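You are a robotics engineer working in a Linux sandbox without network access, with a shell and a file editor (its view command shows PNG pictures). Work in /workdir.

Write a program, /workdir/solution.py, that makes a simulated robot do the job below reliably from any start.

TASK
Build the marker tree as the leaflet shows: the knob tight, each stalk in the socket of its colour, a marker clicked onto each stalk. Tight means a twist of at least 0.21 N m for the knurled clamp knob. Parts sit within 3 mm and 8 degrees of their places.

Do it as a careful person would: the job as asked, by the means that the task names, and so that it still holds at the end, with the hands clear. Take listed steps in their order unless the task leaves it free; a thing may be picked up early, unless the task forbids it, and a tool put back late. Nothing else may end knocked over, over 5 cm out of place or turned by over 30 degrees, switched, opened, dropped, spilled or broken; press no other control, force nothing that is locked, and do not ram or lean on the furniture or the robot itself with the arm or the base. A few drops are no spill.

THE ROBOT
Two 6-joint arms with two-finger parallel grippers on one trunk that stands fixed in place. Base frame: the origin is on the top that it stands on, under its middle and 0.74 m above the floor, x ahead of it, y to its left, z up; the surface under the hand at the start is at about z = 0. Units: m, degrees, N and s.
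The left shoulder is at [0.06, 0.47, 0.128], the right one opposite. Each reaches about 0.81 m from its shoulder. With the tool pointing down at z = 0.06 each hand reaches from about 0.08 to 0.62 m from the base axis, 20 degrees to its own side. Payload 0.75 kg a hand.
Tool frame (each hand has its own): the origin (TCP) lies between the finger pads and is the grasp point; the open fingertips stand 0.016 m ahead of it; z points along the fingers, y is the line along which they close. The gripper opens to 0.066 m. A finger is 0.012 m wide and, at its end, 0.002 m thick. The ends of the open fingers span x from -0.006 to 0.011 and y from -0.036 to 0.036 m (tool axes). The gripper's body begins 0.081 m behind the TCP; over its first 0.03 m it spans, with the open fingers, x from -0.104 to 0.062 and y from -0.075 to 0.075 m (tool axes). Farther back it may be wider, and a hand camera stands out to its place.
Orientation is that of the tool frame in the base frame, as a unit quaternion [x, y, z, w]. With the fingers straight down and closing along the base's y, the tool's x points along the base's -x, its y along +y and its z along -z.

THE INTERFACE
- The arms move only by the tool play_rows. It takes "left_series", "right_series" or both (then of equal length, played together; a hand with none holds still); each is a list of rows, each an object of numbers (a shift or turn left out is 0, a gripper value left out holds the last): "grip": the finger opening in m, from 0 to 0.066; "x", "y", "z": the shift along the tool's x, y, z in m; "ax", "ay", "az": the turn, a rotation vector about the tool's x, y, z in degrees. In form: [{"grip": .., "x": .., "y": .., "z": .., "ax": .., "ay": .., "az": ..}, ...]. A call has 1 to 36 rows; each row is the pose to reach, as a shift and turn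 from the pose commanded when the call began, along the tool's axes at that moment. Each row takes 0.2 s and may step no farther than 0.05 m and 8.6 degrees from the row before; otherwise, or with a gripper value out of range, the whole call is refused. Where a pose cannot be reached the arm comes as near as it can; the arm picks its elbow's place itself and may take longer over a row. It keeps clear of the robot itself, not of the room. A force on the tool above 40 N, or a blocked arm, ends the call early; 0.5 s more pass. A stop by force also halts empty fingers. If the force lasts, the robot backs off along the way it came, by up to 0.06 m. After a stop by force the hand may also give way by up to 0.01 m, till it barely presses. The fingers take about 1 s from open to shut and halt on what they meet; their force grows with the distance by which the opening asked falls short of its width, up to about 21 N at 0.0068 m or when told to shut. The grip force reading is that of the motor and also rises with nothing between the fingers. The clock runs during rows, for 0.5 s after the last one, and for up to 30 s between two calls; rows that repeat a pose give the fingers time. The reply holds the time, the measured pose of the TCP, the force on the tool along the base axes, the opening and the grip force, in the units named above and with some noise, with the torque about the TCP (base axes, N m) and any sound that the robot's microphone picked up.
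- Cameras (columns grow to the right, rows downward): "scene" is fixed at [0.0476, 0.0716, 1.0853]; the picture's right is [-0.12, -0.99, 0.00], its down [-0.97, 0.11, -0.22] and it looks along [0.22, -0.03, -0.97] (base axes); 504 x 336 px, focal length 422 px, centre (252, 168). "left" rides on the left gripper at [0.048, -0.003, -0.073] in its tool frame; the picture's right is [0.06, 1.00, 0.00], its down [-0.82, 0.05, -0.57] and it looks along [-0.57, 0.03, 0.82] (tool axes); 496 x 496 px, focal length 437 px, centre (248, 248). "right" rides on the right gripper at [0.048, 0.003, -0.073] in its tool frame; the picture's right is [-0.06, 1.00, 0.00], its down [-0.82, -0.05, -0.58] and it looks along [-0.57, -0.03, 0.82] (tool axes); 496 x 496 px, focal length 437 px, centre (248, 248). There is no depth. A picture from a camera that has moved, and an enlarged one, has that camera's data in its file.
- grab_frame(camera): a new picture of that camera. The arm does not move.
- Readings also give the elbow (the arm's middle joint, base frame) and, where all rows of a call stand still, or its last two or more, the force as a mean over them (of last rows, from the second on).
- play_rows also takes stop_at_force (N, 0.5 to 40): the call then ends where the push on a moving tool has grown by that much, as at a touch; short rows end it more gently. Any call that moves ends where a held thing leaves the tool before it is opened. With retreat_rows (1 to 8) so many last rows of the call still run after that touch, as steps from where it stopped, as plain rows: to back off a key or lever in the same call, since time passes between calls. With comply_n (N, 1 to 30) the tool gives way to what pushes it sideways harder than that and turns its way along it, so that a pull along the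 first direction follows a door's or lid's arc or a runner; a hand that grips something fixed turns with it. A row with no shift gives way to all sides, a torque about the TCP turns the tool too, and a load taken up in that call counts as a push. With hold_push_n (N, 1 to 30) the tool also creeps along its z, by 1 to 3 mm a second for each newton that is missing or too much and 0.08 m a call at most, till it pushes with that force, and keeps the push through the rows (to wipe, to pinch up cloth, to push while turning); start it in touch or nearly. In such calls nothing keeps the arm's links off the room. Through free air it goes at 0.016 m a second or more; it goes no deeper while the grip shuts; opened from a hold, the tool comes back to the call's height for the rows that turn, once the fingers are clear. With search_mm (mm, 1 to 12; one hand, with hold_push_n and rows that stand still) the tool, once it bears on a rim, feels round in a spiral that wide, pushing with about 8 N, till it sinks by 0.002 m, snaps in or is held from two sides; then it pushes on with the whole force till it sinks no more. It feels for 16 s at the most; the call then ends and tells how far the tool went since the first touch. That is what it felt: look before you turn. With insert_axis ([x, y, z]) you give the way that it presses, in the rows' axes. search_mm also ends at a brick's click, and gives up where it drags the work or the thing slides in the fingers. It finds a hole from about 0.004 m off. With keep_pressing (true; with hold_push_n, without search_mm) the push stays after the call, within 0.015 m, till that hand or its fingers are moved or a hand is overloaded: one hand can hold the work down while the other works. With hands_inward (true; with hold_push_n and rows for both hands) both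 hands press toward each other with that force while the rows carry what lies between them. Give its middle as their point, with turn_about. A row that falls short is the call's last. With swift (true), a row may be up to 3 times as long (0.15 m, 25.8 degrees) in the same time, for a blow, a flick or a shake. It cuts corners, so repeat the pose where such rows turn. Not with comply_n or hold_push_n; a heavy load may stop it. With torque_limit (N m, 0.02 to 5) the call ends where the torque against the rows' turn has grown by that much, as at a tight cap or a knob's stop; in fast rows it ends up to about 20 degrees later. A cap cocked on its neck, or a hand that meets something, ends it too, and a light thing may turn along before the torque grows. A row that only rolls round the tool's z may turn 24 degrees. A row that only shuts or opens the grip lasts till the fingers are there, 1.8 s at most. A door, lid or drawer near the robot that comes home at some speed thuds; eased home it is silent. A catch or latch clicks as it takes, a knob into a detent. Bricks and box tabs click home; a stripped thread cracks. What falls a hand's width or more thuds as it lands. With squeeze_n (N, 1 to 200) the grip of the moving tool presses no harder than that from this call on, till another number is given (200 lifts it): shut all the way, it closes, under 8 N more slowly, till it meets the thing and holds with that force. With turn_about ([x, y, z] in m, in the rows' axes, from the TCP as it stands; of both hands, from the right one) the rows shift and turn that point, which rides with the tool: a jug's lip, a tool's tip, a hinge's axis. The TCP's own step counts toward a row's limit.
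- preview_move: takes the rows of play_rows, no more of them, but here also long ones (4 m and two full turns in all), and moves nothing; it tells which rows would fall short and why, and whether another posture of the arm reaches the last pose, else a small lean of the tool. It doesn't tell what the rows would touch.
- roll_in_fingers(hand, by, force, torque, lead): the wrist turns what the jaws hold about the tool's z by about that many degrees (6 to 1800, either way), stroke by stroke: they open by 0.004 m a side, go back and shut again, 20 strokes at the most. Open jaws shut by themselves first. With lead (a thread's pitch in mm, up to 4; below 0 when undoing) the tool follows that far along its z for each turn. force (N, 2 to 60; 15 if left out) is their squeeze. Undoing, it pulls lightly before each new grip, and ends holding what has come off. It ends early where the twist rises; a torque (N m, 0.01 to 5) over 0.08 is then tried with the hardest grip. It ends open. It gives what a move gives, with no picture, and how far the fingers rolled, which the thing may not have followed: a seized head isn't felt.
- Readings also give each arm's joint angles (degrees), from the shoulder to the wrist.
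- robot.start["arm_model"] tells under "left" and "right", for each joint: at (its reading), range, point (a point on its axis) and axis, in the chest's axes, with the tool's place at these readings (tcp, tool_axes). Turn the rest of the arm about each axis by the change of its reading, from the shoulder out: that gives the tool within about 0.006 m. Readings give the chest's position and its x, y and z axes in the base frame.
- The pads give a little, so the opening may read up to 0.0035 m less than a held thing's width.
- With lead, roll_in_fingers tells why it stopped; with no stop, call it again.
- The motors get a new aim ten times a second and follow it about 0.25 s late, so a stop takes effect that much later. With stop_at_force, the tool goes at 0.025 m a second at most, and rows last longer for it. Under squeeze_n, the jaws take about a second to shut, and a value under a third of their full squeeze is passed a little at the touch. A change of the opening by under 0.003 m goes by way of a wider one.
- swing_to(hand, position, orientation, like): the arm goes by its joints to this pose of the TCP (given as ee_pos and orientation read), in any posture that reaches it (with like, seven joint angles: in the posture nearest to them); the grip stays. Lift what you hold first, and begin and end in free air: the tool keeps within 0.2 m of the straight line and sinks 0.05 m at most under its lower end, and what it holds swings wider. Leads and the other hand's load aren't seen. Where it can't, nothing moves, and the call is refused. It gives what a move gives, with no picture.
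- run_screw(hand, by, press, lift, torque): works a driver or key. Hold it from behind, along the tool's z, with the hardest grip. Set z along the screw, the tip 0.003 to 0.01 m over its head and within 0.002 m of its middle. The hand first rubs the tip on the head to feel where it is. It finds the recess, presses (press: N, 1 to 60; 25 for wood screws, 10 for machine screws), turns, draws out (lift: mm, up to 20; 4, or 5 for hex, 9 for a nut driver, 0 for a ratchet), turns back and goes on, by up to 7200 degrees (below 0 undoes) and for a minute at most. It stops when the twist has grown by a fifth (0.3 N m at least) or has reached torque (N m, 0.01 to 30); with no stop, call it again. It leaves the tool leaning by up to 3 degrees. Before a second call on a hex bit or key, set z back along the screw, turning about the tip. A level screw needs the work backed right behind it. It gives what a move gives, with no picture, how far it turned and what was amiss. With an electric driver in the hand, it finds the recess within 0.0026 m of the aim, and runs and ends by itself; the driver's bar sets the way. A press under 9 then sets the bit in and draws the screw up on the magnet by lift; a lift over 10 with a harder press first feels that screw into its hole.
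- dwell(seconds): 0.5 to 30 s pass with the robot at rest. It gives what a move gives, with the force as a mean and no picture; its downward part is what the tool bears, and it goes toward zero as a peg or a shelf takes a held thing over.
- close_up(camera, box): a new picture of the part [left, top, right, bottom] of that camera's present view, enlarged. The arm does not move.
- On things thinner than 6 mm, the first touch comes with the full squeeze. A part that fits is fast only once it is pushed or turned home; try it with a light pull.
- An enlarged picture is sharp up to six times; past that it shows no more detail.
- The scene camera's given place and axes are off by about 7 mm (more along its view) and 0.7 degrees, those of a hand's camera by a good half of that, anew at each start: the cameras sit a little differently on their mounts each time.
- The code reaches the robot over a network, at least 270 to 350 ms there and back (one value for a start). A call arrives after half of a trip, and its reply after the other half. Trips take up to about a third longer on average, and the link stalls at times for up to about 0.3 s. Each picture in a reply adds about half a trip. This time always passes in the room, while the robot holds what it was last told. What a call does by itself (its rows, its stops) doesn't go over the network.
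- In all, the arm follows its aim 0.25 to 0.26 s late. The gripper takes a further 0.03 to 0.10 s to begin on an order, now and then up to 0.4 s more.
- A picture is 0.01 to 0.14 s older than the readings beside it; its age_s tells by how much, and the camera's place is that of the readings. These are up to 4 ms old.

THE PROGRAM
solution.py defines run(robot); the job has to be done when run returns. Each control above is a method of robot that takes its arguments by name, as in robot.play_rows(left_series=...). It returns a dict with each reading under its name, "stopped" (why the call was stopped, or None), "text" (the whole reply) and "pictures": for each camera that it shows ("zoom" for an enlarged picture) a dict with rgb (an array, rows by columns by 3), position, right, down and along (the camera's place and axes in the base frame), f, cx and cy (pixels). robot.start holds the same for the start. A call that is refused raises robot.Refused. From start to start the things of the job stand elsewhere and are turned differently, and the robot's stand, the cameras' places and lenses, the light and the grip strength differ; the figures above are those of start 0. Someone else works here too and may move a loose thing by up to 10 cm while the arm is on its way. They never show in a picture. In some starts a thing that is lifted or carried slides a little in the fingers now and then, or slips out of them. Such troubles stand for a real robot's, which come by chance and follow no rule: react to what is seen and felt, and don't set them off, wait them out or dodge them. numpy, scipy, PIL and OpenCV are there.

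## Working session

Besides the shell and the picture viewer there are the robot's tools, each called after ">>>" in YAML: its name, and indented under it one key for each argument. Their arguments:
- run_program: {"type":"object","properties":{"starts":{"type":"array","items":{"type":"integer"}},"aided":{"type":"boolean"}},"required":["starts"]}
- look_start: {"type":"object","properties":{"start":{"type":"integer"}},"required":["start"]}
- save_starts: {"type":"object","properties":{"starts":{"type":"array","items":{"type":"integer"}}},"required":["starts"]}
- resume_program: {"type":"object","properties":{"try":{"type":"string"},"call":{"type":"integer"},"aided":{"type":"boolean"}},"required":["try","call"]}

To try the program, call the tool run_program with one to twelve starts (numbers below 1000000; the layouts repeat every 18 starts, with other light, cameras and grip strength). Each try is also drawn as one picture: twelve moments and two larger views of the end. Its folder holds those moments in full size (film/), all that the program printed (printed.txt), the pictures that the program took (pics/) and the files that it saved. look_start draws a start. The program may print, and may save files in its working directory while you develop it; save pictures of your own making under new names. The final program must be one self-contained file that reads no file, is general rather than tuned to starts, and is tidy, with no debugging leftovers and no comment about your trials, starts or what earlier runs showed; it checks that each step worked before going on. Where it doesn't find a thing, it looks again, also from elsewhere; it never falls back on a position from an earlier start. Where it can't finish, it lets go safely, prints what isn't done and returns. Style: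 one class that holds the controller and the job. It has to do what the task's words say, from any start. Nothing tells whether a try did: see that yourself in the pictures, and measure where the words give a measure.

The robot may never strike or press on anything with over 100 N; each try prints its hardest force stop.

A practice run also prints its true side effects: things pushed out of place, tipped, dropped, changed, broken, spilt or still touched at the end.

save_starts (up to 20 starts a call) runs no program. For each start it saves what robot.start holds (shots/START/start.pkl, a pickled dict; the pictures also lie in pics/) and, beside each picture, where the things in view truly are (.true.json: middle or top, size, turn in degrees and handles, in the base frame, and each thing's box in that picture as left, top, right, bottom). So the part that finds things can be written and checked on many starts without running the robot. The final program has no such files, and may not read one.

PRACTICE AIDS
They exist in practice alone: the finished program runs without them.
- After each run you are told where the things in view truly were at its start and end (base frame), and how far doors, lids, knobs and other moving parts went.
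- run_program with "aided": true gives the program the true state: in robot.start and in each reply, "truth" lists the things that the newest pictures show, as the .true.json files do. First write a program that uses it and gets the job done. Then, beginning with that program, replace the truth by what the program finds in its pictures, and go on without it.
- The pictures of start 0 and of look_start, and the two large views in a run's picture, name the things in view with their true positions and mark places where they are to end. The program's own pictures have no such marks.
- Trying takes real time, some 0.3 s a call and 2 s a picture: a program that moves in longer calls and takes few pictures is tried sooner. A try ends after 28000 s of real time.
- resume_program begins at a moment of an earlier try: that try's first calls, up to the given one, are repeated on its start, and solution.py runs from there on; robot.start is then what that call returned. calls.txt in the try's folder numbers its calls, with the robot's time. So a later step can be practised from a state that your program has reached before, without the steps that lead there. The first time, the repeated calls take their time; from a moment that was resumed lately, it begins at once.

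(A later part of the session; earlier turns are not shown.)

```bash
cd /workdir && cat src/p5.py
```

```text
    # ------------------------------------------------------------------------------------- handling

    def pad(self, side, name):
        """The frame between the fingers at which they hold this part."""
        return self.place(side) @ shift(GRIPS[name].pad[0], 0, GRIPS[name].pad[1])

    def holds(self, side):
        return bool(self.arms[side].held) and self.arms[side].opening > 3

    def grasp(self, plan):
        """Closes the fingers on a part, looking at it again and again on the way."""
        name, side, arm = plan.name, plan.side, self.arms[plan.side]
        hand = HAND_BODY + finger_room(opening_for(name))

        def tool(back=0):
            return self.place(name) @ plan.grip @ shift(z=-back)

        self.park(other_side(side))
        self.allow_play(name)
        self.missed_grips.append((side, tool()))
        for swerve in (0, 60, -60):
            if not arm.fingers_seen:
                self.look_at(side, self.place(name)[:3, 3], 300, swerve)
        obstacles = self.obstacles(side)
        distance = next((back for back in (100, 70) if self.strain(side, tool(back), hand, obstacles) < np.inf), 45)
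        self.go_to(side, tool(distance))
        self.set_fingers(side, opening_for(name))
        self.confirm(side, name)
        self.go_to(side, tool(30))
        self.confirm(side, name)
        if self.clearance(side, self.line_to(side, tool())[-1], hand, self.obstacles(side)) < 0:
            raise RuntimeError(f"there is no room for the hand at {label(name)}")
        self.glide(side, tool(5), ease=False)
        self.confirm(side, name)
        for _ in range(3):
            if max(abs(between(self.place(side), tool())[:3])) > 1.2 and not self.is_held_up(side):
                self.steer(side, tool())
        self.set_fingers(side, 0)
        if abs(arm.opening + 1.5 - GRIPS[name].width) > 4:
            raise RuntimeError(f"the fingers missed {label(name)}")
        self.missed_grips.clear()

    def take(self, plan):
        name, side = plan.name, plan.side
        self.grasp(plan)
        tool, pose = self.place(side), self.place(name)
        aside = (inv(tool) @ pose @ plan.grip)[1, 3]
        self.arms[side].held, self.caught = name, False
        self.seats.pop(name, None)
        self.fallen.discard(name)
        self.anchor(name, shift(*-aside * tool[:3, 1]) @ pose, GRIPPED, side, self.pad(side, name))
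        self.glide(side, shift(z=LIFT) @ tool, 6, False)
        self.confirm(side)

    def choose_goal(self, side, goals):
        """The easiest goal for the held part, as it lies in the fingers; None if there is none."""
        name = self.arms[side].held
        hand = HAND_BODY + finger_room(opening_for(name) - 6)
        cost, goal = self.best_goal(side, inv(self.belief.frames[name].local), goals, hand, self.obstacles(side), True)
        return goal if cost < np.inf else None

    def over_seat(self, name, parent, seat):
        return between(self.place(parent) @ seat, self.place(name))

    def line_up(self, side, parent, seat, clear, entry):
        """Brings the held part down over its seat in steps that shrink, each making up for the error of the last.

        Returns False if something holds it up on the way."""
        name = self.arms[side].held

        def tool(height):
            return self.place(parent) @ shift(z=height) @ seat @ inv(self.belief.frames[name].local)

        self.park(other_side(side))
        hover = min(clear + 45, HOVER)
        self.go_to(side, tool(hover if self.within_reach(side, tool(hover)) else hover - 10))
        self.confirm(side, parent)
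        self.glide(side, tool(clear + 14), ease=False)
        self.confirm(side, parent)
        for count in range(12):
            miss = apart(self.place(parent) @ seat, self.place(name))
            height = miss[2] - entry
            if height < 3.5 and norm(miss[:2]) < 0.9 or height < 0.5 or self.caught or self.is_held_up(side):
                break
            lower = entry + max(2, height - 8, 0.45 * height)
            self.steer(side, tool(min(lower, miss[2])), self.belief.frames[name].local[:3, 3])
            if count == 1:
                self.confirm(side, parent)
        return not self.is_held_up(side)

    def lower(self, side, parent, seat, push):
        """Lowers the held part until it clicks, or is held up so that the aim runs ahead of it by push."""
        name, ahead = self.arms[side].held, 0
        height = apart(self.place(parent) @ seat, self.place(name))[2]
        while ahead < push and height > -3 and not self.caught:
            stride, before = np.clip(height - 2, 3.5, 5), height
            self.advance(side, -stride * Z)
            height = apart(self.place(parent) @ seat, self.place(name))[2]
            ahead += stride - (before - height)

    def let_go(self, side):
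        """Opens the fingers and draws back; where the part is has to be seen anew."""
        arm = self.arms[side]
        if arm.held:
            self.forget(arm.held)
            if not self.holds(side):
                self.fallen.add(arm.held)
        arm.held, self.caught = None, False
        self.set_fingers(side, min(arm.opening + 15, FULL_OPENING))
        self.back_off(side, -45 * self.place(side)[:3, 2])

    def set_down(self, side, goals):
        """Puts the held part on the table, at one of the goals."""
        name, goal = self.arms[side].held, self.choose_goal(side, goals)
        if goal is None:
            raise RuntimeError(f"there is no place to put {label(name)} down")
        if self.line_up(side, None, goal, 0, 3):
            self.lower(side, None, goal, 6)
        pose = self.place(name)
        self.let_go(side)
        self.anchor(name, shift(*pose[:2, 3] - goal[:2, 3]) @ goal, (3, 3, 0.3, 0.1, 0.1, 3))
        self.confirm(side, name)

    def insert(self, side, step, seat):
        """Brings the held part onto its seat, and fails, still holding it, if it does not go home."""
        name = self.arms[side].held
        x, y, angle = RETRY_SHIFTS[len(self.jams)]
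        self.allow_play(step.parent)
        if self.line_up(side, step.parent, shift(x, y) @ seat @ turn(Z, angle), step.clear, step.entry):
            self.lower(side, step.parent, seat, step.push)
        elif not self.caught:
            raise RuntimeError(f"{label(name)} is held up on its way down")
        self.allow_play(step.parent)
        if step is KNOB_STEP:
            self.start_thread(side)
        elif not self.caught:
            self.confirm(side)
            miss = apart(self.place(step.parent) @ seat, self.place(name))
            self.caught = norm(miss[:2]) < 1.5 and -1.5 < miss[2] < 2.5 if name in MARKERS else miss[2] < 4
        if not self.caught:
            raise RuntimeError(f"{label(name)} did not go home")

    def allow_play(self, name):
        if name in SOCKETS:
            self.unsettle(name, PLAY, self.place(name))

    def check_seat(self, side, name, step, seat, highest):
        """Sees whether a part that was let go is on its seat, and records it if so."""
        def seen_in(view):
            self.anchor(name, self.place(step.parent) @ seat, (0.5, 0.5, 4, lean, lean, 2), step.parent)
            if view and self.track(view, name) and self.shows(view, name):
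                return True
            del self.belief.frames[name]

        lean = 2 if name in ("cross", *SOCKETS) else 0.5
        middle = carry(self.place(step.parent) @ seat, SKINS[name].mean(0))
        self.seats.pop(name, None)
        more_views = (self.look_at(side, middle, 200, swerve, 10) for swerve in (0, 70, -70))
        if not (seen_in(self.picture(side)) or any(map(seen_in, more_views))):
            self.fallen.add(name)
            raise RuntimeError(f"{label(name)} is not on its seat")
        miss = self.over_seat(name, step.parent, seat)
        if miss[2] > highest or norm(miss[3:5]) > 6:
            raise RuntimeError(f"{label(name)} sits too high or askew")
        self.fallen.discard(name)
        self.seats[name] = step.parent, self.belief.frames[name].local

    # ------------------------------------------------------------------------------------- the knob

    def free_roll(self, side):
        """The least and the greatest roll that the hand is free to make from here."""
        obstacles = self.obstacles(side)

        def free(angle):
            joints = self.arms[side].joints - SIDES[side] * angle * np.eye(6)[5]
            return abs(joints[5]) < 155 and self.clearance(side, joints, HAND_BODY, obstacles) > 8

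        return [max(itertools.takewhile(free, range(way, 32 * way, way)), key=abs, default=0) for way in (-10, 10)]

    def start_thread(self, side):
        """Turns the knob onto the stud, and tries with a light pull whether the thread has caught it."""
        self.caught = True
        self.roll(side, min(self.free_roll(side)[1], 120), 12, torque_limit=0.15)
        self.regain_aim(side)
        height = self.place(side)[2, 3]
        self.advance(side, 7 * Z)
        self.caught = self.place(side)[2, 3] - height < 2.5
        self.regain_aim(side)
        self.unsettle("foot", (2, 2, 0, 0, 0, 2))

    def twist(self, side):
        """The torque with which the wrist turns the hand, friction included."""
        return np.dot(self.reply[side + "_ft_torque"], -self.place(side)[:3, 2])

    def turn_home(self, side, span, friction):
        """Twists on in small steps until the knob resists firmly or the fingers keep slipping; returns the peak."""
        twists = []
        for _ in range(int(span / 4)):
            self.roll(side, 4, 2.1, 2)
            twists.append(self.twist(side) - friction)
            firm = sum(twist > 0.1 for twist in twists)
            if sum(twist > FIRM_TWIST for twist in twists) > 1 or firm > 12 or len(twists) > 12 and not firm:
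                break
        return np.mean(sorted(twists)[-2:])

    def tighten(self):
        """Runs the knob down stroke by stroke, and twists it tight."""
        self.locate("knob")
        plan = self.plan("knob", [(0, self.place("knob"))], True)
        if plan.cost == np.inf:
            raise RuntimeError("no hand can get at the knob")
        side, frictions, snug, twist = plan.side, [], False, 0
        self.grasp(plan)
        span = np.ptp(self.free_roll(side))
        for _ in range(int(2400 / max(span, 60)) + 5):
            self.set_fingers(side, GRIPS["knob"].width + 12)
            self.roll(side, self.free_roll(side)[0], hold=2)
            frictions.append(-self.twist(side))
            self.set_fingers(side, 0)
            if snug:
                twist = self.turn_home(side, span, max(np.median(frictions), 0.08) + 0.03)
                snug = twist > 0.1
            else:
                self.advance(side, -THREAD_PITCH * span / 360 * Z)
                snug = not self.roll(side, span, 12, torque_limit=0.15)
            if twist > LEAST_TWIST:
                break
        self.let_go(side)
        self.unsettle("foot", (3, 3, 0, 0, 0, 4))
        self.check_seat(side, "knob", KNOB_STEP, KNOB_STEP.seat, KNOB_STEP.entry)
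        if twist <= LEAST_TWIST or self.over_seat("knob", "cross", KNOB_STEP.seat)[2] > 2:
            raise RuntimeError("the knob is not tight on the washer")
        self.tight = True
        print(f"The knob holds a twist of {twist:.2f} N m.")
```

```bash
cd /workdir && cat src/p6.py
```

```text
    # ------------------------------------------------------------------------------------ the steps

    def is_done(self, step):
        return self.tight if step is TIGHT_STEP else any(name in step.parts for name in self.seated_on(step.parent))

    def to_do(self):
        return [step for step in STEPS if not self.is_done(step)]

    def spare(self, step):
        """The parts that could serve for a step."""
        return [name for name in step.parts if name not in MARKERS or name not in self.seats]

    def goals(self, step):
        """The poses that a step's part may take, each with its cost; one at which it jammed costs more."""
        seats = zip(self.turn_costs, spun(step.seat, 90)) if step is CROSS_STEP else zip([0] * 24, spun(step.seat))
        return [(cost + 2 * sum(abs(between(seat, jam)[5]) < 40 for jam in self.jams), self.place(step.parent) @ seat)
                for cost, seat in seats]

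    def plan_step(self, step, goals):
        plans = [self.plan(name, goals, step is KNOB_STEP) for name in self.spare(step) if self.known(name)]
        return min(plans, key=lambda plan: plan.cost, default=None)

    def pretend(self, step, name, quarter):
        """Takes a step as done with this part, and the cross as standing at this quarter turn."""
        self.seats[name] = step.parent, step.seat @ turn(Z, 90 * quarter)
        self.anchor(name, self.place(step.parent) @ self.seats[name][1], SEATED, step.parent)

    def rehearse(self, quarter):
        """Goes through the remaining steps in mind; a list of (step, plan)."""
        plans = []
        with self.imagining():
            for step in self.to_do():
                if step.parts and self.known(step.parent):
                    seats = [step.seat @ turn(Z, 90 * quarter)] if step is CROSS_STEP else spun(step.seat, 30)
                    plan = self.plan_step(step, [(0, self.place(step.parent) @ seat) for seat in seats])
                    if plan:
                        plans.append((step, plan))
                        self.pretend(step, plan.name, quarter)
        return plans

    def could_mount(self, step, name, pose, quarter):
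        """Whether a part at this pose could be mounted once the steps before its own are done."""
        with self.imagining():
            self.anchor(name, pose, ON_TABLE)
            for earlier in itertools.takewhile(lambda other: other is not step, self.to_do()):
                for part in [part for part in self.spare(earlier) if part != name][:1]:
                    self.pretend(earlier, part, quarter)
            return self.plan(name, self.goals(step), step is KNOB_STEP).cost < np.inf

    def is_bare(self, point, room, taken):
        """Whether a point of the table lies so far from all that is taken, and the table round it shows nothing."""
        steps = np.linspace(-1, 1, 11) * min(room - 10, 30)
        square = np.array([(point[0] + x, point[1] + y, 0) for x in steps for y in steps])
        return (np.min(norm(taken[:, :2] - point[:2], axis=1) - taken[:, 3]) > room and np.ptp(
            sample(self.table_view.tone, project(self.table_view, self.place("scene"), square)), axis=0).max() < 0.15)

    def resting_places(self, name):
        """Lists of goals on bare table; within a list the part rests alike.

        The steadier way to rest comes first, and with it the spots within easy reach of both arms."""
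        taken = self.obstacles("left", name)
        taken = taken[taken[:, 2] < 120]
        if self.known("foot") and "cross" not in self.seats:
            taken = np.vstack([taken, (*self.place("foot")[:3, 3], 100)])
        spots = []
        for x, y in sorted(itertools.product(range(120, 461, 20), range(-340, 341, 20)),
                           key=lambda spot: np.hypot(spot[0] - 60, abs(spot[1]) + 470) + 2 * max(200 - spot[0], 0)):
            if (len(spots) < 14 and all(norm(spot[:2, 3] - (x, y)) > 50 for spot in spots)
                    and self.is_bare(np.array([x, y]), 125 if name == "cross" else 50, taken)):
                spots.append(shift(x, y))
        standing = [(9 * (name in SOCKETS), spot) for spot in spots]
        lying = [(1, spot @ rest) for rest in resting_poses(name)[1::5 if name in SOCKETS else 2] for spot in spots]
        if name in SOCKETS:
            along = np.outer((0, 0.7, 1), STALK_LENGTHS[name] * Z)
            lying = [(cost, pose) for cost, pose in lying
                     if all(self.is_bare(point, 25, taken) for point in carry(pose, along))]
        ways = lying + standing if name in SOCKETS else standing + lying
        return [[(cost, goal) for goal in spun(pose)] for cost, pose in ways]

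    def relay(self, step, name, quarter):
        """Moves a part to a place from which it can be mounted when its turn comes."""
        for side in SIDES:
            self.park(side)
        self.overview()
        for goals in self.resting_places(name):
            plan = self.plan(name, goals)
            if plan.cost < np.inf and self.could_mount(step, name, goals[0][1], quarter):
                self.take(plan)
                return self.set_down(plan.side, goals)
        raise RuntimeError(f"no hand can bring {label(name)} to its seat")

    def put_aside(self, side):
        self.set_down(side, [goal for goals in self.resting_places(self.arms[side].held) for goal in goals])

    def prepare_tree(self):
        """Chooses the turn of the cross that leaves the later steps easiest, and moves markers it would shut in."""
        sides = self.nearer_first(self.place("foot")[:3, 3])
        if not any(self.measure_boss(side, swerve) for swerve in (0, 50, -50) for side in sides):
            raise RuntimeError("the square boss of the foot does not show")
        rehearsals = [self.rehearse(quarter) for quarter in range(4)]
        self.turn_costs = [sum(min(plan.cost, 25) for _, plan in plans[1:]) for plans in rehearsals]
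        quarter = np.argmin([sum(min(plan.cost, 25) for _, plan in plans) for plans in rehearsals])
        for step, plan in rehearsals[quarter]:
            if plan.name in MARKERS and plan.cost == np.inf and not any(map(self.holds, SIDES)):
                self.relay(step, plan.name, quarter)

    def fetch(self, step):
        self.locate(*self.spare(step))
        plan = self.plan_step(step, self.goals(step))
        if plan.cost == np.inf:
            self.relay(step, plan.name, 0)
            plan = self.plan_step(step, self.goals(step))
        if plan.cost == np.inf:
            raise RuntimeError(f"no hand can bring {label(plan.name)} to its seat")
        self.take(plan)

    def mount(self, step):
        self.locate(step.parent)
        if step is CROSS_STEP and not self.turn_costs:
            self.prepare_tree()
        if not any(map(self.holds, SIDES)):
            self.fetch(step)
        side = next(filter(self.holds, SIDES))
        name, goal = self.arms[side].held, self.choose_goal(side, self.goals(step))
        grip = inv(self.belief.frames[name].local)
        askew = name == "knob" and angle_between(-grip[:3, 2], Z) > 6 or name in MARKERS and not shows_neck(grip, 23)
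        if name not in step.parts or goal is None or askew or len(self.jams) >= len(RETRY_SHIFTS):
            self.jams = []
            self.put_aside(side)
            raise RuntimeError(f"{label(name)} has to be taken anew")
        seat = inv(self.place(step.parent)) @ goal
        try:
            self.insert(side, step, seat)
        except RuntimeError:
            if not self.caught and (self.holds(side) or not self.known(step.parent)):
                self.jams.append(seat)
                raise
        highest = step.entry if step is KNOB_STEP else 2.5
        if name in MARKERS:
            highest = np.inf if self.caught else -np.inf
        self.let_go(side)
        self.locate(step.parent)
        self.check_seat(side, name, step, seat, highest)

    def inspect(self):
        """Looks the tree over, and strikes off stalks and markers that are not on it."""
        self.locate("foot")
        top = self.place("foot")[:3, 3] + 110 * Z
        verdicts = {name: [] for name in (*MARKERS, *SOCKETS) if name in self.seats and self.seats[name][0] != "rack"}
        for side, swerve in itertools.product(self.nearer_first(top), (25, -25)):
            if all(True in verdict for verdict in verdicts.values()):
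                break
            if view := self.look_at(side, top, 300, swerve, 20):
                self.insist(view, "foot")
                for name, verdict in verdicts.items():
                    verdict.append(self.shows(view, name))
        for name, verdict in verdicts.items():
            if name in self.seats and True not in verdict and verdict.count(False) > 1:
                print(f"{label(name).capitalize()} is no longer on the tree.")
                for gone in (*self.seated_on(name), name):
                    self.seats.pop(gone)
                    self.fallen.add(gone)
                self.forget(name)

    def recover(self):
        """Brings the hands clear after a failure; a part that is still held stays in the fingers."""
        for side, arm in self.arms.items():
            if self.holds(side) and not self.caught:
                self.back_off(side, 40 * Z)
                self.confirm(side)
            elif max(abs(arm.joints - PARKED)) > 5:
                self.let_go(side)

    def next_step(self, tries):
        """The steps come in their order, but a stalk that gives trouble waits for the other stalks."""
        steps = self.to_do()
        if steps and steps[0] in STALK_STEPS:
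            return min((step for step in steps if step in STALK_STEPS),
                       key=lambda step: (not self.is_held(step.parts[0]), tries[step.title] // 2))
        return next(iter(steps), None)

    def build(self):
        tries, upset, inspected = Counter(), False, False
        while self.to_do() or not inspected:
            if max(tries.values(), default=0) >= TRIES or self.vain_searches >= VAIN_SEARCHES:
                return
            step = self.next_step(tries)
            try:
                if upset:
                    self.recover()
                    if step in MARKER_STEPS and tries[step.title] % 2 == 0:
                        self.inspect()
                        step = self.next_step(tries)
                if step is TIGHT_STEP:
                    self.tighten()
                elif step:
                    self.mount(step)
                else:
                    self.inspect()
                upset, inspected, self.jams = False, step is None, []
            except RuntimeError as trouble:
                title = step.title if step else "the last look"
                print(f"Trouble with {title}: {trouble}.")
                tries[title] += 1
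                upset = True

    def withdraw(self):
        """Puts down what is still held and takes both hands away."""
        for side in SIDES:
            for action in (self.put_aside, self.let_go, self.park):
                try:
                    if self.arms[side].held or action == self.park:
                        action(side)
                except RuntimeError as trouble:
                    print(f"Trouble in withdrawing the {side} hand: {trouble}.")

    def run(self):
        try:
            self.survey()
        except RuntimeError as trouble:
            print(f"Trouble with the first look round: {trouble}.")
        if self.known("foot"):
            self.build()
        self.withdraw()
        titles = [step.title for step in self.to_do()]
        print("Not done: " + "; ".join(titles) + "." if titles else "The marker tree is built.")
```

```bash
cd /workdir && cat src/p2.py
```

```text
# -------------------------------------------------------------------------------------- the job

WORK_AREA = np.array([[-120, -600], [760, 600]])
ON_TABLE, LEANING, FALLEN = (30, 30, 0.3, 0.1, 0.1, 8), (30, 30, 10, 1, 1, 5), (30, 30, 2, 5, 5, 8)
SEATED, PLAY, MISLAID = (0.4, 0.4, 0.4, 0.6, 0.6, 1.5), (0, 0, 0, 1, 1, 0), (8, 8, 0.5, 0.5, 0.5, 5)
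GRIPPED, SLID, ROLLED = (1.2, 0.4, 1.2, 1.2, 2.5, 1.2), (3, 0.3, 4, 1, 10, 1), (3, 0.6, 4, 10, 10, 10)
UPRIGHT_CENTRES = {"foot": 16, "washer": 7, "knob": 12, "leaflet": 0, **dict.fromkeys(MARKERS, BALL_CENTRE),
                   **dict.fromkeys(SOCKETS, 32)}
GRIPS = {"cross": SimpleNamespace(width=17.8, height=5.5, pad=(2.5, 11)),
         "washer": SimpleNamespace(width=28, height=5, pad=(2.5, 12)),
         "knob": SimpleNamespace(width=29.4, height=10, pad=(0, 9)),
         **dict.fromkeys(SOCKETS, SimpleNamespace(width=15, height=36, pad=(2.5, 6))),
         **dict.fromkeys(MARKERS, SimpleNamespace(width=25, height=BALL_CENTRE, pad=(2.5, 7)))}
STANDING_TILTS = (0, 15, 25, 35, 45, -15, -25)
LYING_TILTS = (35, 45, 55, 65, 75, 90, 105, 120, -35, -45, -60, -75, -90, -105, -120)
PARTS = ("foot", "cross", *SOCKETS, "knob", "washer", *MARKERS)
SEARCH_ORDER = ("leaflet", "foot", "cross", "rack", *PARTS[2:])
SWEEP = ((260, 90), (260, 290), (80, 130), (440, 90), (440, 330), (-40, 220), (580, 450))
FINGERTIP = np.array([(-3, 0, 17), (8, 0, 17)])
RETRY_SHIFTS = ((0, 0, 0), (0, 0, 0), (1.3, 0, 2), (-1.3, 0, -2), (0, 1.3, 3), (0, -1.3, -3))
TRIES, VAIN_SEARCHES = 14, 3
HOVER, LIFT = 55, 28
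LEAST_SUPPORT = 0.5
FIRM_TWIST, LEAST_TWIST = 0.3, 0.24


def mounting(title, parts, parent, seat, entry, push=7, clear=None):
    """A step of the leaflet. Over its seat, the part hangs free above clear and has to fit from entry down."""
    return SimpleNamespace(title=title, parts=parts, parent=parent, seat=seat, entry=entry, push=push,
                           clear=clear or entry)


CROSS_STEP = mounting("the cross on the foot", ("cross",), "foot", shift(z=POST_TOP), 9, clear=27)
WASHER_STEP = mounting("the washer on the stud", ("washer",), "cross", shift(z=HUB_TOP), 17)
KNOB_STEP = mounting("the knob on the stud", ("knob",), "cross", shift(z=HUB_TOP + WASHER_TOP), 8)
TIGHT_STEP = SimpleNamespace(title="the knob tight", parts=())
STALK_STEPS = [mounting(f"the {colour} stalk in its socket", (colour,), "cross", shift(x, y, SOCKET_TOP - PEG_LENGTH),
                        PEG_LENGTH) for colour, (x, y) in SOCKETS.items()]
MARKER_STEPS = [mounting(f"a marker on the {colour} stalk", MARKERS, colour, shift(z=length - TIP_LENGTH),
                         TIP_LENGTH, 14) for colour, length in STALK_LENGTHS.items()]
STEPS = [CROSS_STEP, WASHER_STEP, KNOB_STEP, TIGHT_STEP, *STALK_STEPS, *MARKER_STEPS]


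def label(name):
    return f"the {name} stalk" if name in SOCKETS else "the " + name


def in_work_area(point):
    return (np.clip(point[:2], *WORK_AREA) == point[:2]).all()


def spun(pose, pitch=15):
    return [pose @ turn(Z, angle) for angle in range(0, 360, pitch)]


def resting_poses(name, propped=False):
    """The ways in which a part may rest, about the point by which it is found; propped, with one end on something."""
    if name == "leaflet":
        return [turn(Z, heading) @ turn(X, 60.3) for heading in range(-105, -74, 3)]
    poses = [shift(z=RACK_FLOOR if name in SOCKETS else 0)]
    if name in MARKERS:
        poses += [pose @ turn(Y, 73.5) @ shift(z=-BALL_CENTRE) for pose in spun(shift(z=12.5), 20)]
    if name in SOCKETS:
        peg_up = 90 + np.degrees(np.arcsin(13.5 / (STALK_LENGTHS[name] - 32)))
        for height, pitch in ((7.5, 90), (13, 74), (16, peg_up))[:3 if propped else 1]:
            poses += [pose @ turn(Y, pitch) @ shift(z=-32) for pose in spun(shift(z=height), 6)]
    return poses


def camera_frame(camera):
    return camera + " camera" if camera in SIDES else camera


def cheapest(entries):
    return min(entries, key=lambda entry: entry[0], default=(np.inf, None))


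def better(first, second):
    return second if second[0] > first[0] else first


def opening_for(name):
    return GRIPS[name].width + (30 if name == "cross" else 20)


def grips_along(name, pose, upright):
    """Poses of the TCP whose fingers close square to the part's axis."""
    grip, standing = GRIPS[name], pose[2, 2] > 0.7
    tilts = STANDING_TILTS + (55, 65) * (name in SOCKETS) if standing else LYING_TILTS
    for tilt in (0,) if upright else tilts:
        tool = pointing_down(0, tilt) @ shift(-grip.pad[0], 0, -grip.pad[1])
        if name == "cross":
            for arm, back in itertools.product(range(0, 360, 90), (0, 180)):
                yield abs(tilt) / 15 + 2 * bool(back), [turn(Z, arm) @ shift(28, 0, grip.height) @ turn(Z, back) @ tool]
        else:
            level = np.degrees(np.arctan2(pose[2, 1], pose[2, 0]))
            spins = range(0, 360, 15) if standing else (level, level + 180)
            cost = abs(tilt - 15 * (name in MARKERS)) / 15 + (tilt < 0)
            yield cost, [shift(z=grip.height) @ turn(Z, spin) @ tool for spin in spins]


def grips_round_ball(name, pose):
    """Poses of the TCP on the ball of a lying marker, from any side that leaves its neck free."""
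    pad, centre = GRIPS[name].pad, carry(pose, BALL_CENTRE * Z)
    for heading, tilt in itertools.product(range(0, 360, 30), (0, 20, 40)):
        tool = inv(pose) @ shift(*centre) @ pointing_down(heading, tilt) @ shift(-pad[0], 0, -pad[1])
        if abs(tool[2, 1]) < 0.6 and tool[2, 2] < 0.5:
            yield 1 + angle_between(-tool[:3, 2], Z) / 15, [tool]


def shows_neck(tool, least=27):
    """Whether the hand's camera sees the neck of a marker past its ball, with the TCP at this pose on it."""
    return angle_between(unit(carry(tool, CAMERA_PLACE) - BALL_CENTRE * Z), Z) > least


def grip_choices(name, pose, upright):
    """Lists of poses of the TCP on a part, each list with its cost; within a list the part goes to its goal alike."""
    def off_the_ground(tool):
        lowest = carry(pose @ tool, FINGERTIP)[:, 2].min() - min(pose[2, 3], carry(pose, SKINS[name])[:, 2].min())
        return inv(pose) @ shift(z=max(1.2 - lowest, 0)) @ pose @ tool

    choices = list(grips_along(name, pose, upright))
    if name in MARKERS and pose[2, 2] < 0.7:
        choices += grips_round_ball(name, pose)
    return sorted(((cost, [off_the_ground(tool) for tool in tools]) for cost, tools in choices
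                   if name not in MARKERS or shows_neck(tools[0])), key=lambda entry: entry[0])


class MarkerTreeJob:
    """The controller and the job. A step that does not work raises RuntimeError, and is then tried again."""

    def __init__(self, robot):
        self.robot = robot
        self.reply = robot.start
        names = [side + what for side in SIDES for what in (" offsets", " sag", "", " camera")] + ["scene", *MODELS]
        self.slots = {name: slice(6 * i, 6 * i + 6) for i, name in enumerate(names)}
        self.belief = SimpleNamespace(frames={}, errors=np.zeros(6 * len(names)), cov=np.zeros((6 * len(names),) * 2))
        self.arms = {side: SimpleNamespace(aim=None, heading=0, lag=np.zeros((2, 6)), seen_at=np.zeros(6),
                                           camera_offsets=[], held=None, fingers_seen=False) for side in SIDES}
        self.seats = {colour: ("rack", shift(x, y, RACK_FLOOR)) for colour, (x, y) in RACK_HOLES.items()}
        self.last_seen, self.fallen = {}, set()
        self.mirages, self.jams, self.missed_grips = [], [], []
        self.table_view = self.turn_costs = None
        self.caught = self.tight = False
        self.vain_searches = 0
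        self.read(robot.start)
        for side in SIDES:
            self.doubt(side + " offsets", np.diag([1.2, 1.5, 1.5, 2.5, 2.5, 3.5]) ** 2)
            self.doubt(side + " sag", np.diag([0, 0.15, 0.15, 0.7, 0.7, 0]) ** 2)
            self.belief.frames[side] = SimpleNamespace(parent=None, local=np.eye(4))
            self.anchor(side + " camera", self.place(side) @ camera_mount(side), (3, 3, 5.5, 0.4, 0.4, 0.4), side)
        self.lenses = {camera: SimpleNamespace(focal=picture["f"], centre=np.array([picture["cx"], picture["cy"]]),
                                               size=np.array(picture["rgb"].shape[1::-1]))
                       for camera, picture in robot.start["pictures"].items()}
        self.anchor("scene", given_pose(robot.start["pictures"]["scene"]), (8, 8, 10, 0.7, 0.7, 0.7))

    # ----------------------------------------------------------------- what is believed to be where

    def read(self, reply):
        """Takes over the readings; the TCP's position is read more finely than the joints and refines them."""
        self.reply = reply
        for side, arm in self.arms.items():
            joints = np.delete(reply[side + "_joint angles"], 2)
            chain = linkage(side, joints)
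            tip = chain.tool[:3, 3]
            slopes = point_speeds(chain.twists, tip)
            miss = np.multiply(reply[side + "_ee_pos"], 1000) - tip
            arm.joints = joints + slopes.T @ np.linalg.solve(slopes @ slopes.T + 6 * np.eye(3), miss)
            arm.opening = 1000 * reply[side + "_gripper_width"]

    def read_camera(self, side, picture):
        """A picture's place tells whether the joints have crept on since they were read."""
        arm = self.arms[side]
        chain = linkage(side, arm.joints)
        eye, weights = chain.tool @ camera_mount(side), np.array([1, 1, 1, 3, 3, 3])
        arm.camera_offsets.append(apart(eye, given_pose(picture)))
        crept = (arm.camera_offsets[-1] - np.median(arm.camera_offsets, axis=0)) * weights
        slopes = motions(chain, eye[:3, 3]) * weights[:, None]
        arm.joints = arm.joints + np.linalg.solve(slopes.T @ slopes + np.eye(6), slopes.T @ crept)

    def joint_errors(self, side, joints):
        offsets, sag = (self.belief.errors[self.slots[side + what]] for what in (" offsets", " sag"))
        return offsets + sag * weight_torques(linkage(side, joints))

    def true_chain(self, side, joints):
        return linkage(side, joints + self.joint_errors(side, joints))

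    def place(self, name):
        if name is None:
            return np.eye(4)
        frame = self.belief.frames[name]
        if name in SIDES:
            return self.true_chain(name, self.arms[name].joints).tool @ frame.local
        return self.place(frame.parent) @ frame.local

    def known(self, name):
        return name in self.belief.frames

    def root(self, name):
        parent = self.belief.frames[name].parent
        return self.root(parent) if parent in MODELS else name

    def is_held(self, name):
        return any(arm.held == name for arm in self.arms.values())

    def is_loose(self, name):
        return name in GRIPS and self.belief.frames[name].parent is None

    def seated_on(self, parent):
        return [name for name, (holder, _) in self.seats.items() if holder == parent]

    @staticmethod
    def freedoms(pose):
        axes = pose[:3, :3]
        return np.hstack([np.vstack([axes, 0 * axes]), twists(axes.T, pose[:3, 3])])

    def sway(self, name):
        """The twist of a frame for each number that the filter estimates."""
        parent = self.belief.frames[name].parent
        columns = self.sway(parent) if parent else np.zeros((6, len(self.belief.errors)))
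        columns[:, self.slots[name]] = self.freedoms(self.place(name))
        if name in SIDES:
            chain = self.true_chain(name, self.arms[name].joints)
            columns[:, self.slots[name + " offsets"]] = chain.twists
            columns[:, self.slots[name + " sag"]] = chain.twists * weight_torques(chain)
        return columns

    def doubt(self, name, covariance):
        slot, cov = self.slots[name], self.belief.cov
        cov[slot], cov[:, slot] = 0, 0
        cov[slot, slot] = covariance

    def anchor(self, name, pose, spread, parent=None, about=None):
        """Starts a new belief: a pose that rides on a parent, uncertain by spread along the axes of about."""
        self.belief.frames[name] = SimpleNamespace(parent=parent, local=inv(self.place(parent)) @ pose)
        self.doubt(name, 0)
        self.unsettle(name, spread, about)

    def unsettle(self, name, spread, about=None):
        """Allows for a body having moved by about so much along the axes of about, or of the base."""
        pose, slot = self.place(name), self.slots[name]
        about = shift(*pose[:3, 3]) if about is None else about
        root = np.linalg.solve(self.freedoms(pose), self.freedoms(about)) * spread
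        self.belief.cov[slot, slot] += root @ root.T

    def spin(self, name, angle):
        """Turns a belief about its own axis, and takes that angle as certain."""
        slot, cov = self.slots[name], self.belief.cov
        back = np.kron(np.eye(2), turn(Z, -angle)[:3, :3]) * (1, 1, 1, 1, 1, 0)
        self.belief.frames[name].local = self.belief.frames[name].local @ turn(Z, angle)
        cov[slot] = back @ cov[slot]
        cov[:, slot] = cov[:, slot] @ back.T

    def fill(self, parent):
        """Believes what is seated on a body to be there."""
        for name in self.seated_on(parent):
            self.anchor(name, self.place(parent) @ self.seats[name][1], SEATED, parent)
            self.fill(name)

    def forget(self, name):
        for child in [other for other, frame in self.belief.frames.items() if frame.parent == name]:
            self.forget(child)
        self.last_seen[name] = self.place(name)[:3, 3]
        del self.belief.frames[name]

    @contextmanager
    def imagining(self):
        kept = self.belief, self.seats
        self.belief, self.seats = copy.deepcopy(kept)
        try:
            yield
        finally:
            self.belief, self.seats = kept

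    def correct(self, change):
        self.belief.errors += change
        for name, frame in self.belief.frames.items():
            frame.local = frame.local @ pose_of(change[self.slots[name]])

    def loosen(self, side):
        """What the joint errors leave unexplained fades and renews itself as the arm moves."""
        arm, slot, cov = self.arms[side], self.slots[side], self.belief.cov
        kept = np.exp(-norm(arm.joints - arm.seen_at) / 80 - 0.02)
        arm.seen_at = arm.joints
        frame = self.belief.frames[side]
        frame.local = pose_of(kept * between(np.eye(4), frame.local))
        cov[slot] *= kept
        cov[:, slot] *= kept
        cov[slot, slot] += (1 - kept ** 2) * np.diag([0.7, 0.7, 0.7, 0.15, 0.15, 0.15]) ** 2

    def bodies(self, view):
        bodies = {name: (self.place(name), solids) for name, solids in MODELS.items() if self.known(name)}
        side = self.belief.frames[view.camera].parent
        if side:
            bodies[side] = self.place(side), fingers(self.arms[side].opening)
        return bodies

    # --------------------------------------------------------------------------------------- seeing

    def edges(self, view, name):
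        return outline(view, self.place(view.camera), self.bodies(view), name)

    def edge_slopes(self, view, name, edges):
        """The pixels of the edges, and how fast each moves along its normal with each estimated number."""
        eye, points = self.place(view.camera), carry(self.place(name), edges.points)
        pixels, depth = project(view, eye, points), carry(inv(eye), points)[:, 2:]
        inward = -((pixels - view.centre) * edges.normals).sum(1)
        gradients = (np.c_[view.focal * edges.normals, inward] / depth) @ eye[:3, :3].T
        return pixels, np.hstack([gradients, np.cross(points, gradients)]) @ (self.sway(name) - self.sway(view.camera))

    def pixels_per_mm(self, view, name):
        return view.focal / norm(self.place(name)[:3, 3] - self.place(view.camera)[:3, 3])

    def fit(self, view, name, edges, offset, reach):
        """Draws the edges onto the picture's, beginning with a shift; returns how unlikely that correction was."""
        cov, total = self.belief.cov, np.zeros(len(self.belief.errors))
        blur = 0.3 ** 2 + (0.15 * self.pixels_per_mm(view, name)) ** 2
        for stage, width in enumerate((0, reach, reach, (reach + 2) / 2, 2.5, 2)):
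            if stage in (1, 3, 5):
                edges = self.edges(view, name)
            pixels, slopes = self.edge_slopes(view, name, edges)
            misses, found = find_edges(view, edges, pixels, width) if stage else (edges.normals @ offset, True)
            worth = found * np.where(edges.bounding, 1, 0.4) / blur / max(1, len(pixels) / 30)
            change = np.zeros_like(total)
            for tolerance in (width, width / 2, width / 4) if stage else (1e3,):
                weighted = slopes.T * (worth / (1 + ((misses - slopes @ change) / tolerance) ** 2))
                information = weighted @ slopes
                gain = inv(np.eye(len(cov)) + information @ cov)
                pull = gain @ (weighted @ misses + information @ total)
                change = cov @ pull - total
            self.correct(change)
            total += change
        self.belief.cov = (cov @ gain + gain.T @ cov) / 2
        return pull @ total

    def support(self, view, name):
        """The share of a body's edges, and of its colours, that the picture bears out."""
        edges = self.edges(view, name)
        if edges.bounding.sum() < 12:
            return 0
        misses, found = find_edges(view, edges, edges.pixels, 3)
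        tolerance = np.clip((3 if name == "leaflet" else 0.5) * self.pixels_per_mm(view, name), 1, 3)
        share = np.average(found & (abs(misses) < tolerance), weights=edges.bounding * (1.0 + edges.sure))
        return share if self.is_held(name) else share * likeness(view, edges)

    def see(self, view, name):
        """Fits a body near its believed place: True if it is there, False if not, None if it is out of sight."""
        edges = self.edges(view, name)
        if edges.bounding.sum() < 14:
            return None
        _, slopes = self.edge_slopes(view, name, edges)
        spread = np.sqrt(((slopes @ self.belief.cov) * slopes).sum(1).max())
        reach = np.clip(min(2 * spread, 0.06 * np.ptp(edges.pixels, axis=0).max()), 2.5, 30)
        before = self.belief
        best = (0.8 if name in SIDES else LEAST_SUPPORT, before)
        for offset in [offset for _, offset in best_shifts(view, edges, min(3 * spread + 2, 130), 2)] + [np.zeros(2)]:
            if best[1] is before or best[0] < 0.7:
                self.belief = copy.deepcopy(before)
                if self.fit(view, name, edges, offset, reach) < 45:
                    best = better(best, (self.support(view, name), self.belief))
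        self.belief = best[1]
        return self.belief is not before

    def on_plane(self, view, pixels, height):
        eye = self.place(view.camera)
        rays = sight_lines(view, eye, np.reshape(pixels, (-1, 2)))
        return eye[:3, 3] + rays * (eye[2, 3] - height) / np.maximum(-rays[:, 2:], 0.05)

    def slide_to_fit(self, view, name, pose, radius, count=1):
        """Slides a guessed pose over the table to where its edges fit best: a list of (score, pose)."""
        eye = self.place(view.camera)
        edges = outline(view, eye, {name: (pose, MODELS[name])}, name)
        if edges.bounding.sum() < 14:
            return []
        middle = carry(pose, edges.points.mean(0))
        pixel = project(view, eye, middle)
        return [(score * likeness(view, edges, offset),
                 shift(*self.on_plane(view, pixel + offset, middle[2])[0] - middle) @ pose)
                for score, offset in best_shifts(view, edges, radius, count)]

    def guesses_by_colour(self, view, name):
        """Poses of the cross or the rack from pairs of coloured patches."""
        layout, height = (SOCKETS, 19) if name == "cross" else (RACK_HOLES, 38)
        spots = {colour: self.on_plane(view, colour_spots(view, colour), height)[:, :2] @ (1, 1j) for colour in layout}
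        for first, second in itertools.combinations(layout, 2):
            start, end = complex(*layout[first]), complex(*layout[second])
            for one, other in itertools.product(spots[first], spots[second]):
                if abs(abs(other - one) - abs(end - start)) < 8 + 0.06 * abs(end - start):
                    heading = np.angle((other - one) / (end - start))
                    origin = (one + other - (start + end) * np.exp(1j * heading)) / 2
                    pose = shift(origin.real, origin.imag) @ turn(Z, np.degrees(heading))
                    yield from self.slide_to_fit(view, name, pose, 10)

    def grounded(self, view, pixel, height):
        """Where on the table, the rack or the foot a thing rests whose middle, so high, shows at this pixel."""
        floors = {name: (self.place(name), MODELS[name]) for name in ("foot", "rack") if self.known(name)}
        for level in (20, 16, RACK_FLOOR, 0):
            x, y, _ = self.on_plane(view, pixel, level + height)[0]
            if not level or abs(40 - cast(floors, np.array([x, y, 40]), -Z[None]).depth[0] - level) < 2:
                return x, y, level

    def guesses(self, view, name, nearby):
        """Likely poses of a body anywhere in a picture, or only where it is believed to show; the best first."""
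        def ranked(found, count):
            chosen = []
            for score, pose in sorted(found, key=lambda guess: -guess[0]):
                if (len(chosen) < count and all(norm(between(pose, other)) > 6 for _, other in chosen)
                        and self.is_free(view, name, pose)):
                    chosen.append((score, pose))
            return chosen

        if name in ("cross", "rack"):
            return ranked(self.guesses_by_colour(view, name), 4)
        rests, centre = resting_poses(name, name in self.fallen), (0, 0, UPRIGHT_CENTRES[name])
        if nearby is not None:
            pixels = [project(view, self.place(view.camera), carry(nearby, centre))]
        elif name in SOCKETS:
            pixels = colour_spots(view, name)
        else:
            tile = 200 if name == "leaflet" else 100
            grid = np.stack(np.meshgrid(*[np.arange(tile / 2, side, tile) for side in view.size]), -1)
            spots = filter(in_work_area, self.on_plane(view, grid, centre[2]))
            rough = [guess for x, y, _ in spots for rest in (rests[1::2] if name == "leaflet" else rests[:1])
                     for guess in self.slide_to_fit(view, name, shift(x, y) @ rest, 0.6 * tile, 3)]
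            pixels = [project(view, self.place(view.camera), carry(pose, centre)) for _, pose in ranked(rough, 10)]
        fine, radius = [], 20 if name == "leaflet" else 6
        for pixel in pixels:
            poses = [shift(*self.on_plane(view, pixel, carry(rests[0], centre)[2])[0, :2]) @ rest for rest in rests]
            if name in GRIPS:
                poses[name in SOCKETS:] = [shift(*self.grounded(view, pixel, carry(rest, centre)[2])) @ rest
                                           for rest in rests[name in SOCKETS:]]
            fine += ranked([guess for pose in poses for guess in self.slide_to_fit(view, name, pose, radius)], 2)
        return ranked(fine, 8)

    def is_free(self, view, name, pose):
        """Whether a body could be at this pose: on the table, clear of the robot and of what is known."""
        points = carry(pose, SKINS[name][::7])
        middle = points.mean(0)
        if not in_work_area(middle) or norm(middle[:2]) < 60:
            return False
        if any(norm(middle[:2] - (60, 470 * sign)) < 95 for sign in SIDES.values()):
            return False
        eye = self.place(view.camera)[:3, 3]
        others = {other: body for other, body in self.bodies(view).items() if other != name}
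        sunk = np.zeros(len(points), bool)
        for place, solids in others.values():
            sunk |= np.any([gap(solid, carry(inv(place), points)) < 0.5 for solid in solids], axis=0)
        hits = cast(others, eye, unit(points - eye))
        taken = (hits.depth < norm(points - eye, axis=1) - 4) | np.isin(hits.owner, ("washer", "knob", *MARKERS))
        return taken.mean() < 0.6 and sunk.mean() < 0.3

    def turn_to_sockets(self, view):
        """Turns the believed foot so that the sockets of its cross lie on their colours."""
        spots = {colour: colour_spots(view, colour) for colour in SOCKETS}
        tops = [(x, y, SOCKET_TOP) for x, y in SOCKETS.values()]

        def miss(angle):
            cross = self.place("foot") @ turn(Z, angle) @ self.seats["cross"][1]
            pixels = project(view, self.place(view.camera), carry(cross, tops))
            return sum(norm(spots[colour] - pixel, axis=1).min(initial=40) for colour, pixel in zip(SOCKETS, pixels))

        self.belief.frames["foot"].local = self.place("foot") @ turn(Z, min(range(360), key=miss))

    def find(self, view, name, needed=0.62, nearby=None):
        """Looks for a body in a picture, however it may rest, and keeps the pose that fits best."""
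        before, best = self.belief, (needed, self.belief)
        self.belief = empty = copy.deepcopy(before)
        if self.known(name):
            self.forget(name)
        for _, pose in self.guesses(view, name, nearby):
            self.belief = copy.deepcopy(empty)
            self.anchor(name, pose, LEANING if name == "leaflet" else FALLEN if name in self.fallen else ON_TABLE,
                        about=shift(*carry(pose, UPRIGHT_CENTRES.get(name, 0) * Z)))
            bodies = [name]
            if name == "foot" and "cross" in self.seats:
                self.turn_to_sockets(view)
                bodies.append("cross")
            self.fill(name)
            for body in bodies:
                self.fit(view, body, self.edges(view, body), np.zeros(2), 7 if name == "leaflet" or body != name else 4)
            mirage = name in PARTS[2:] and any(norm(self.place(name)[:2, 3] - spot[:2]) < 15 for spot in self.mirages)
            doubt = 0.18 * mirage + 0.06 * (name in MARKERS and name not in self.fallen and pose[2, 2] < 0.7)
            best = better(best, (min(self.support(view, body) for body in bodies) - doubt, self.belief))
        self.belief = best[1]
        if self.belief is not before:
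            self.seats.pop(name, None)
            if name == "foot":
                self.turn_costs = None
        return self.belief is not before
```

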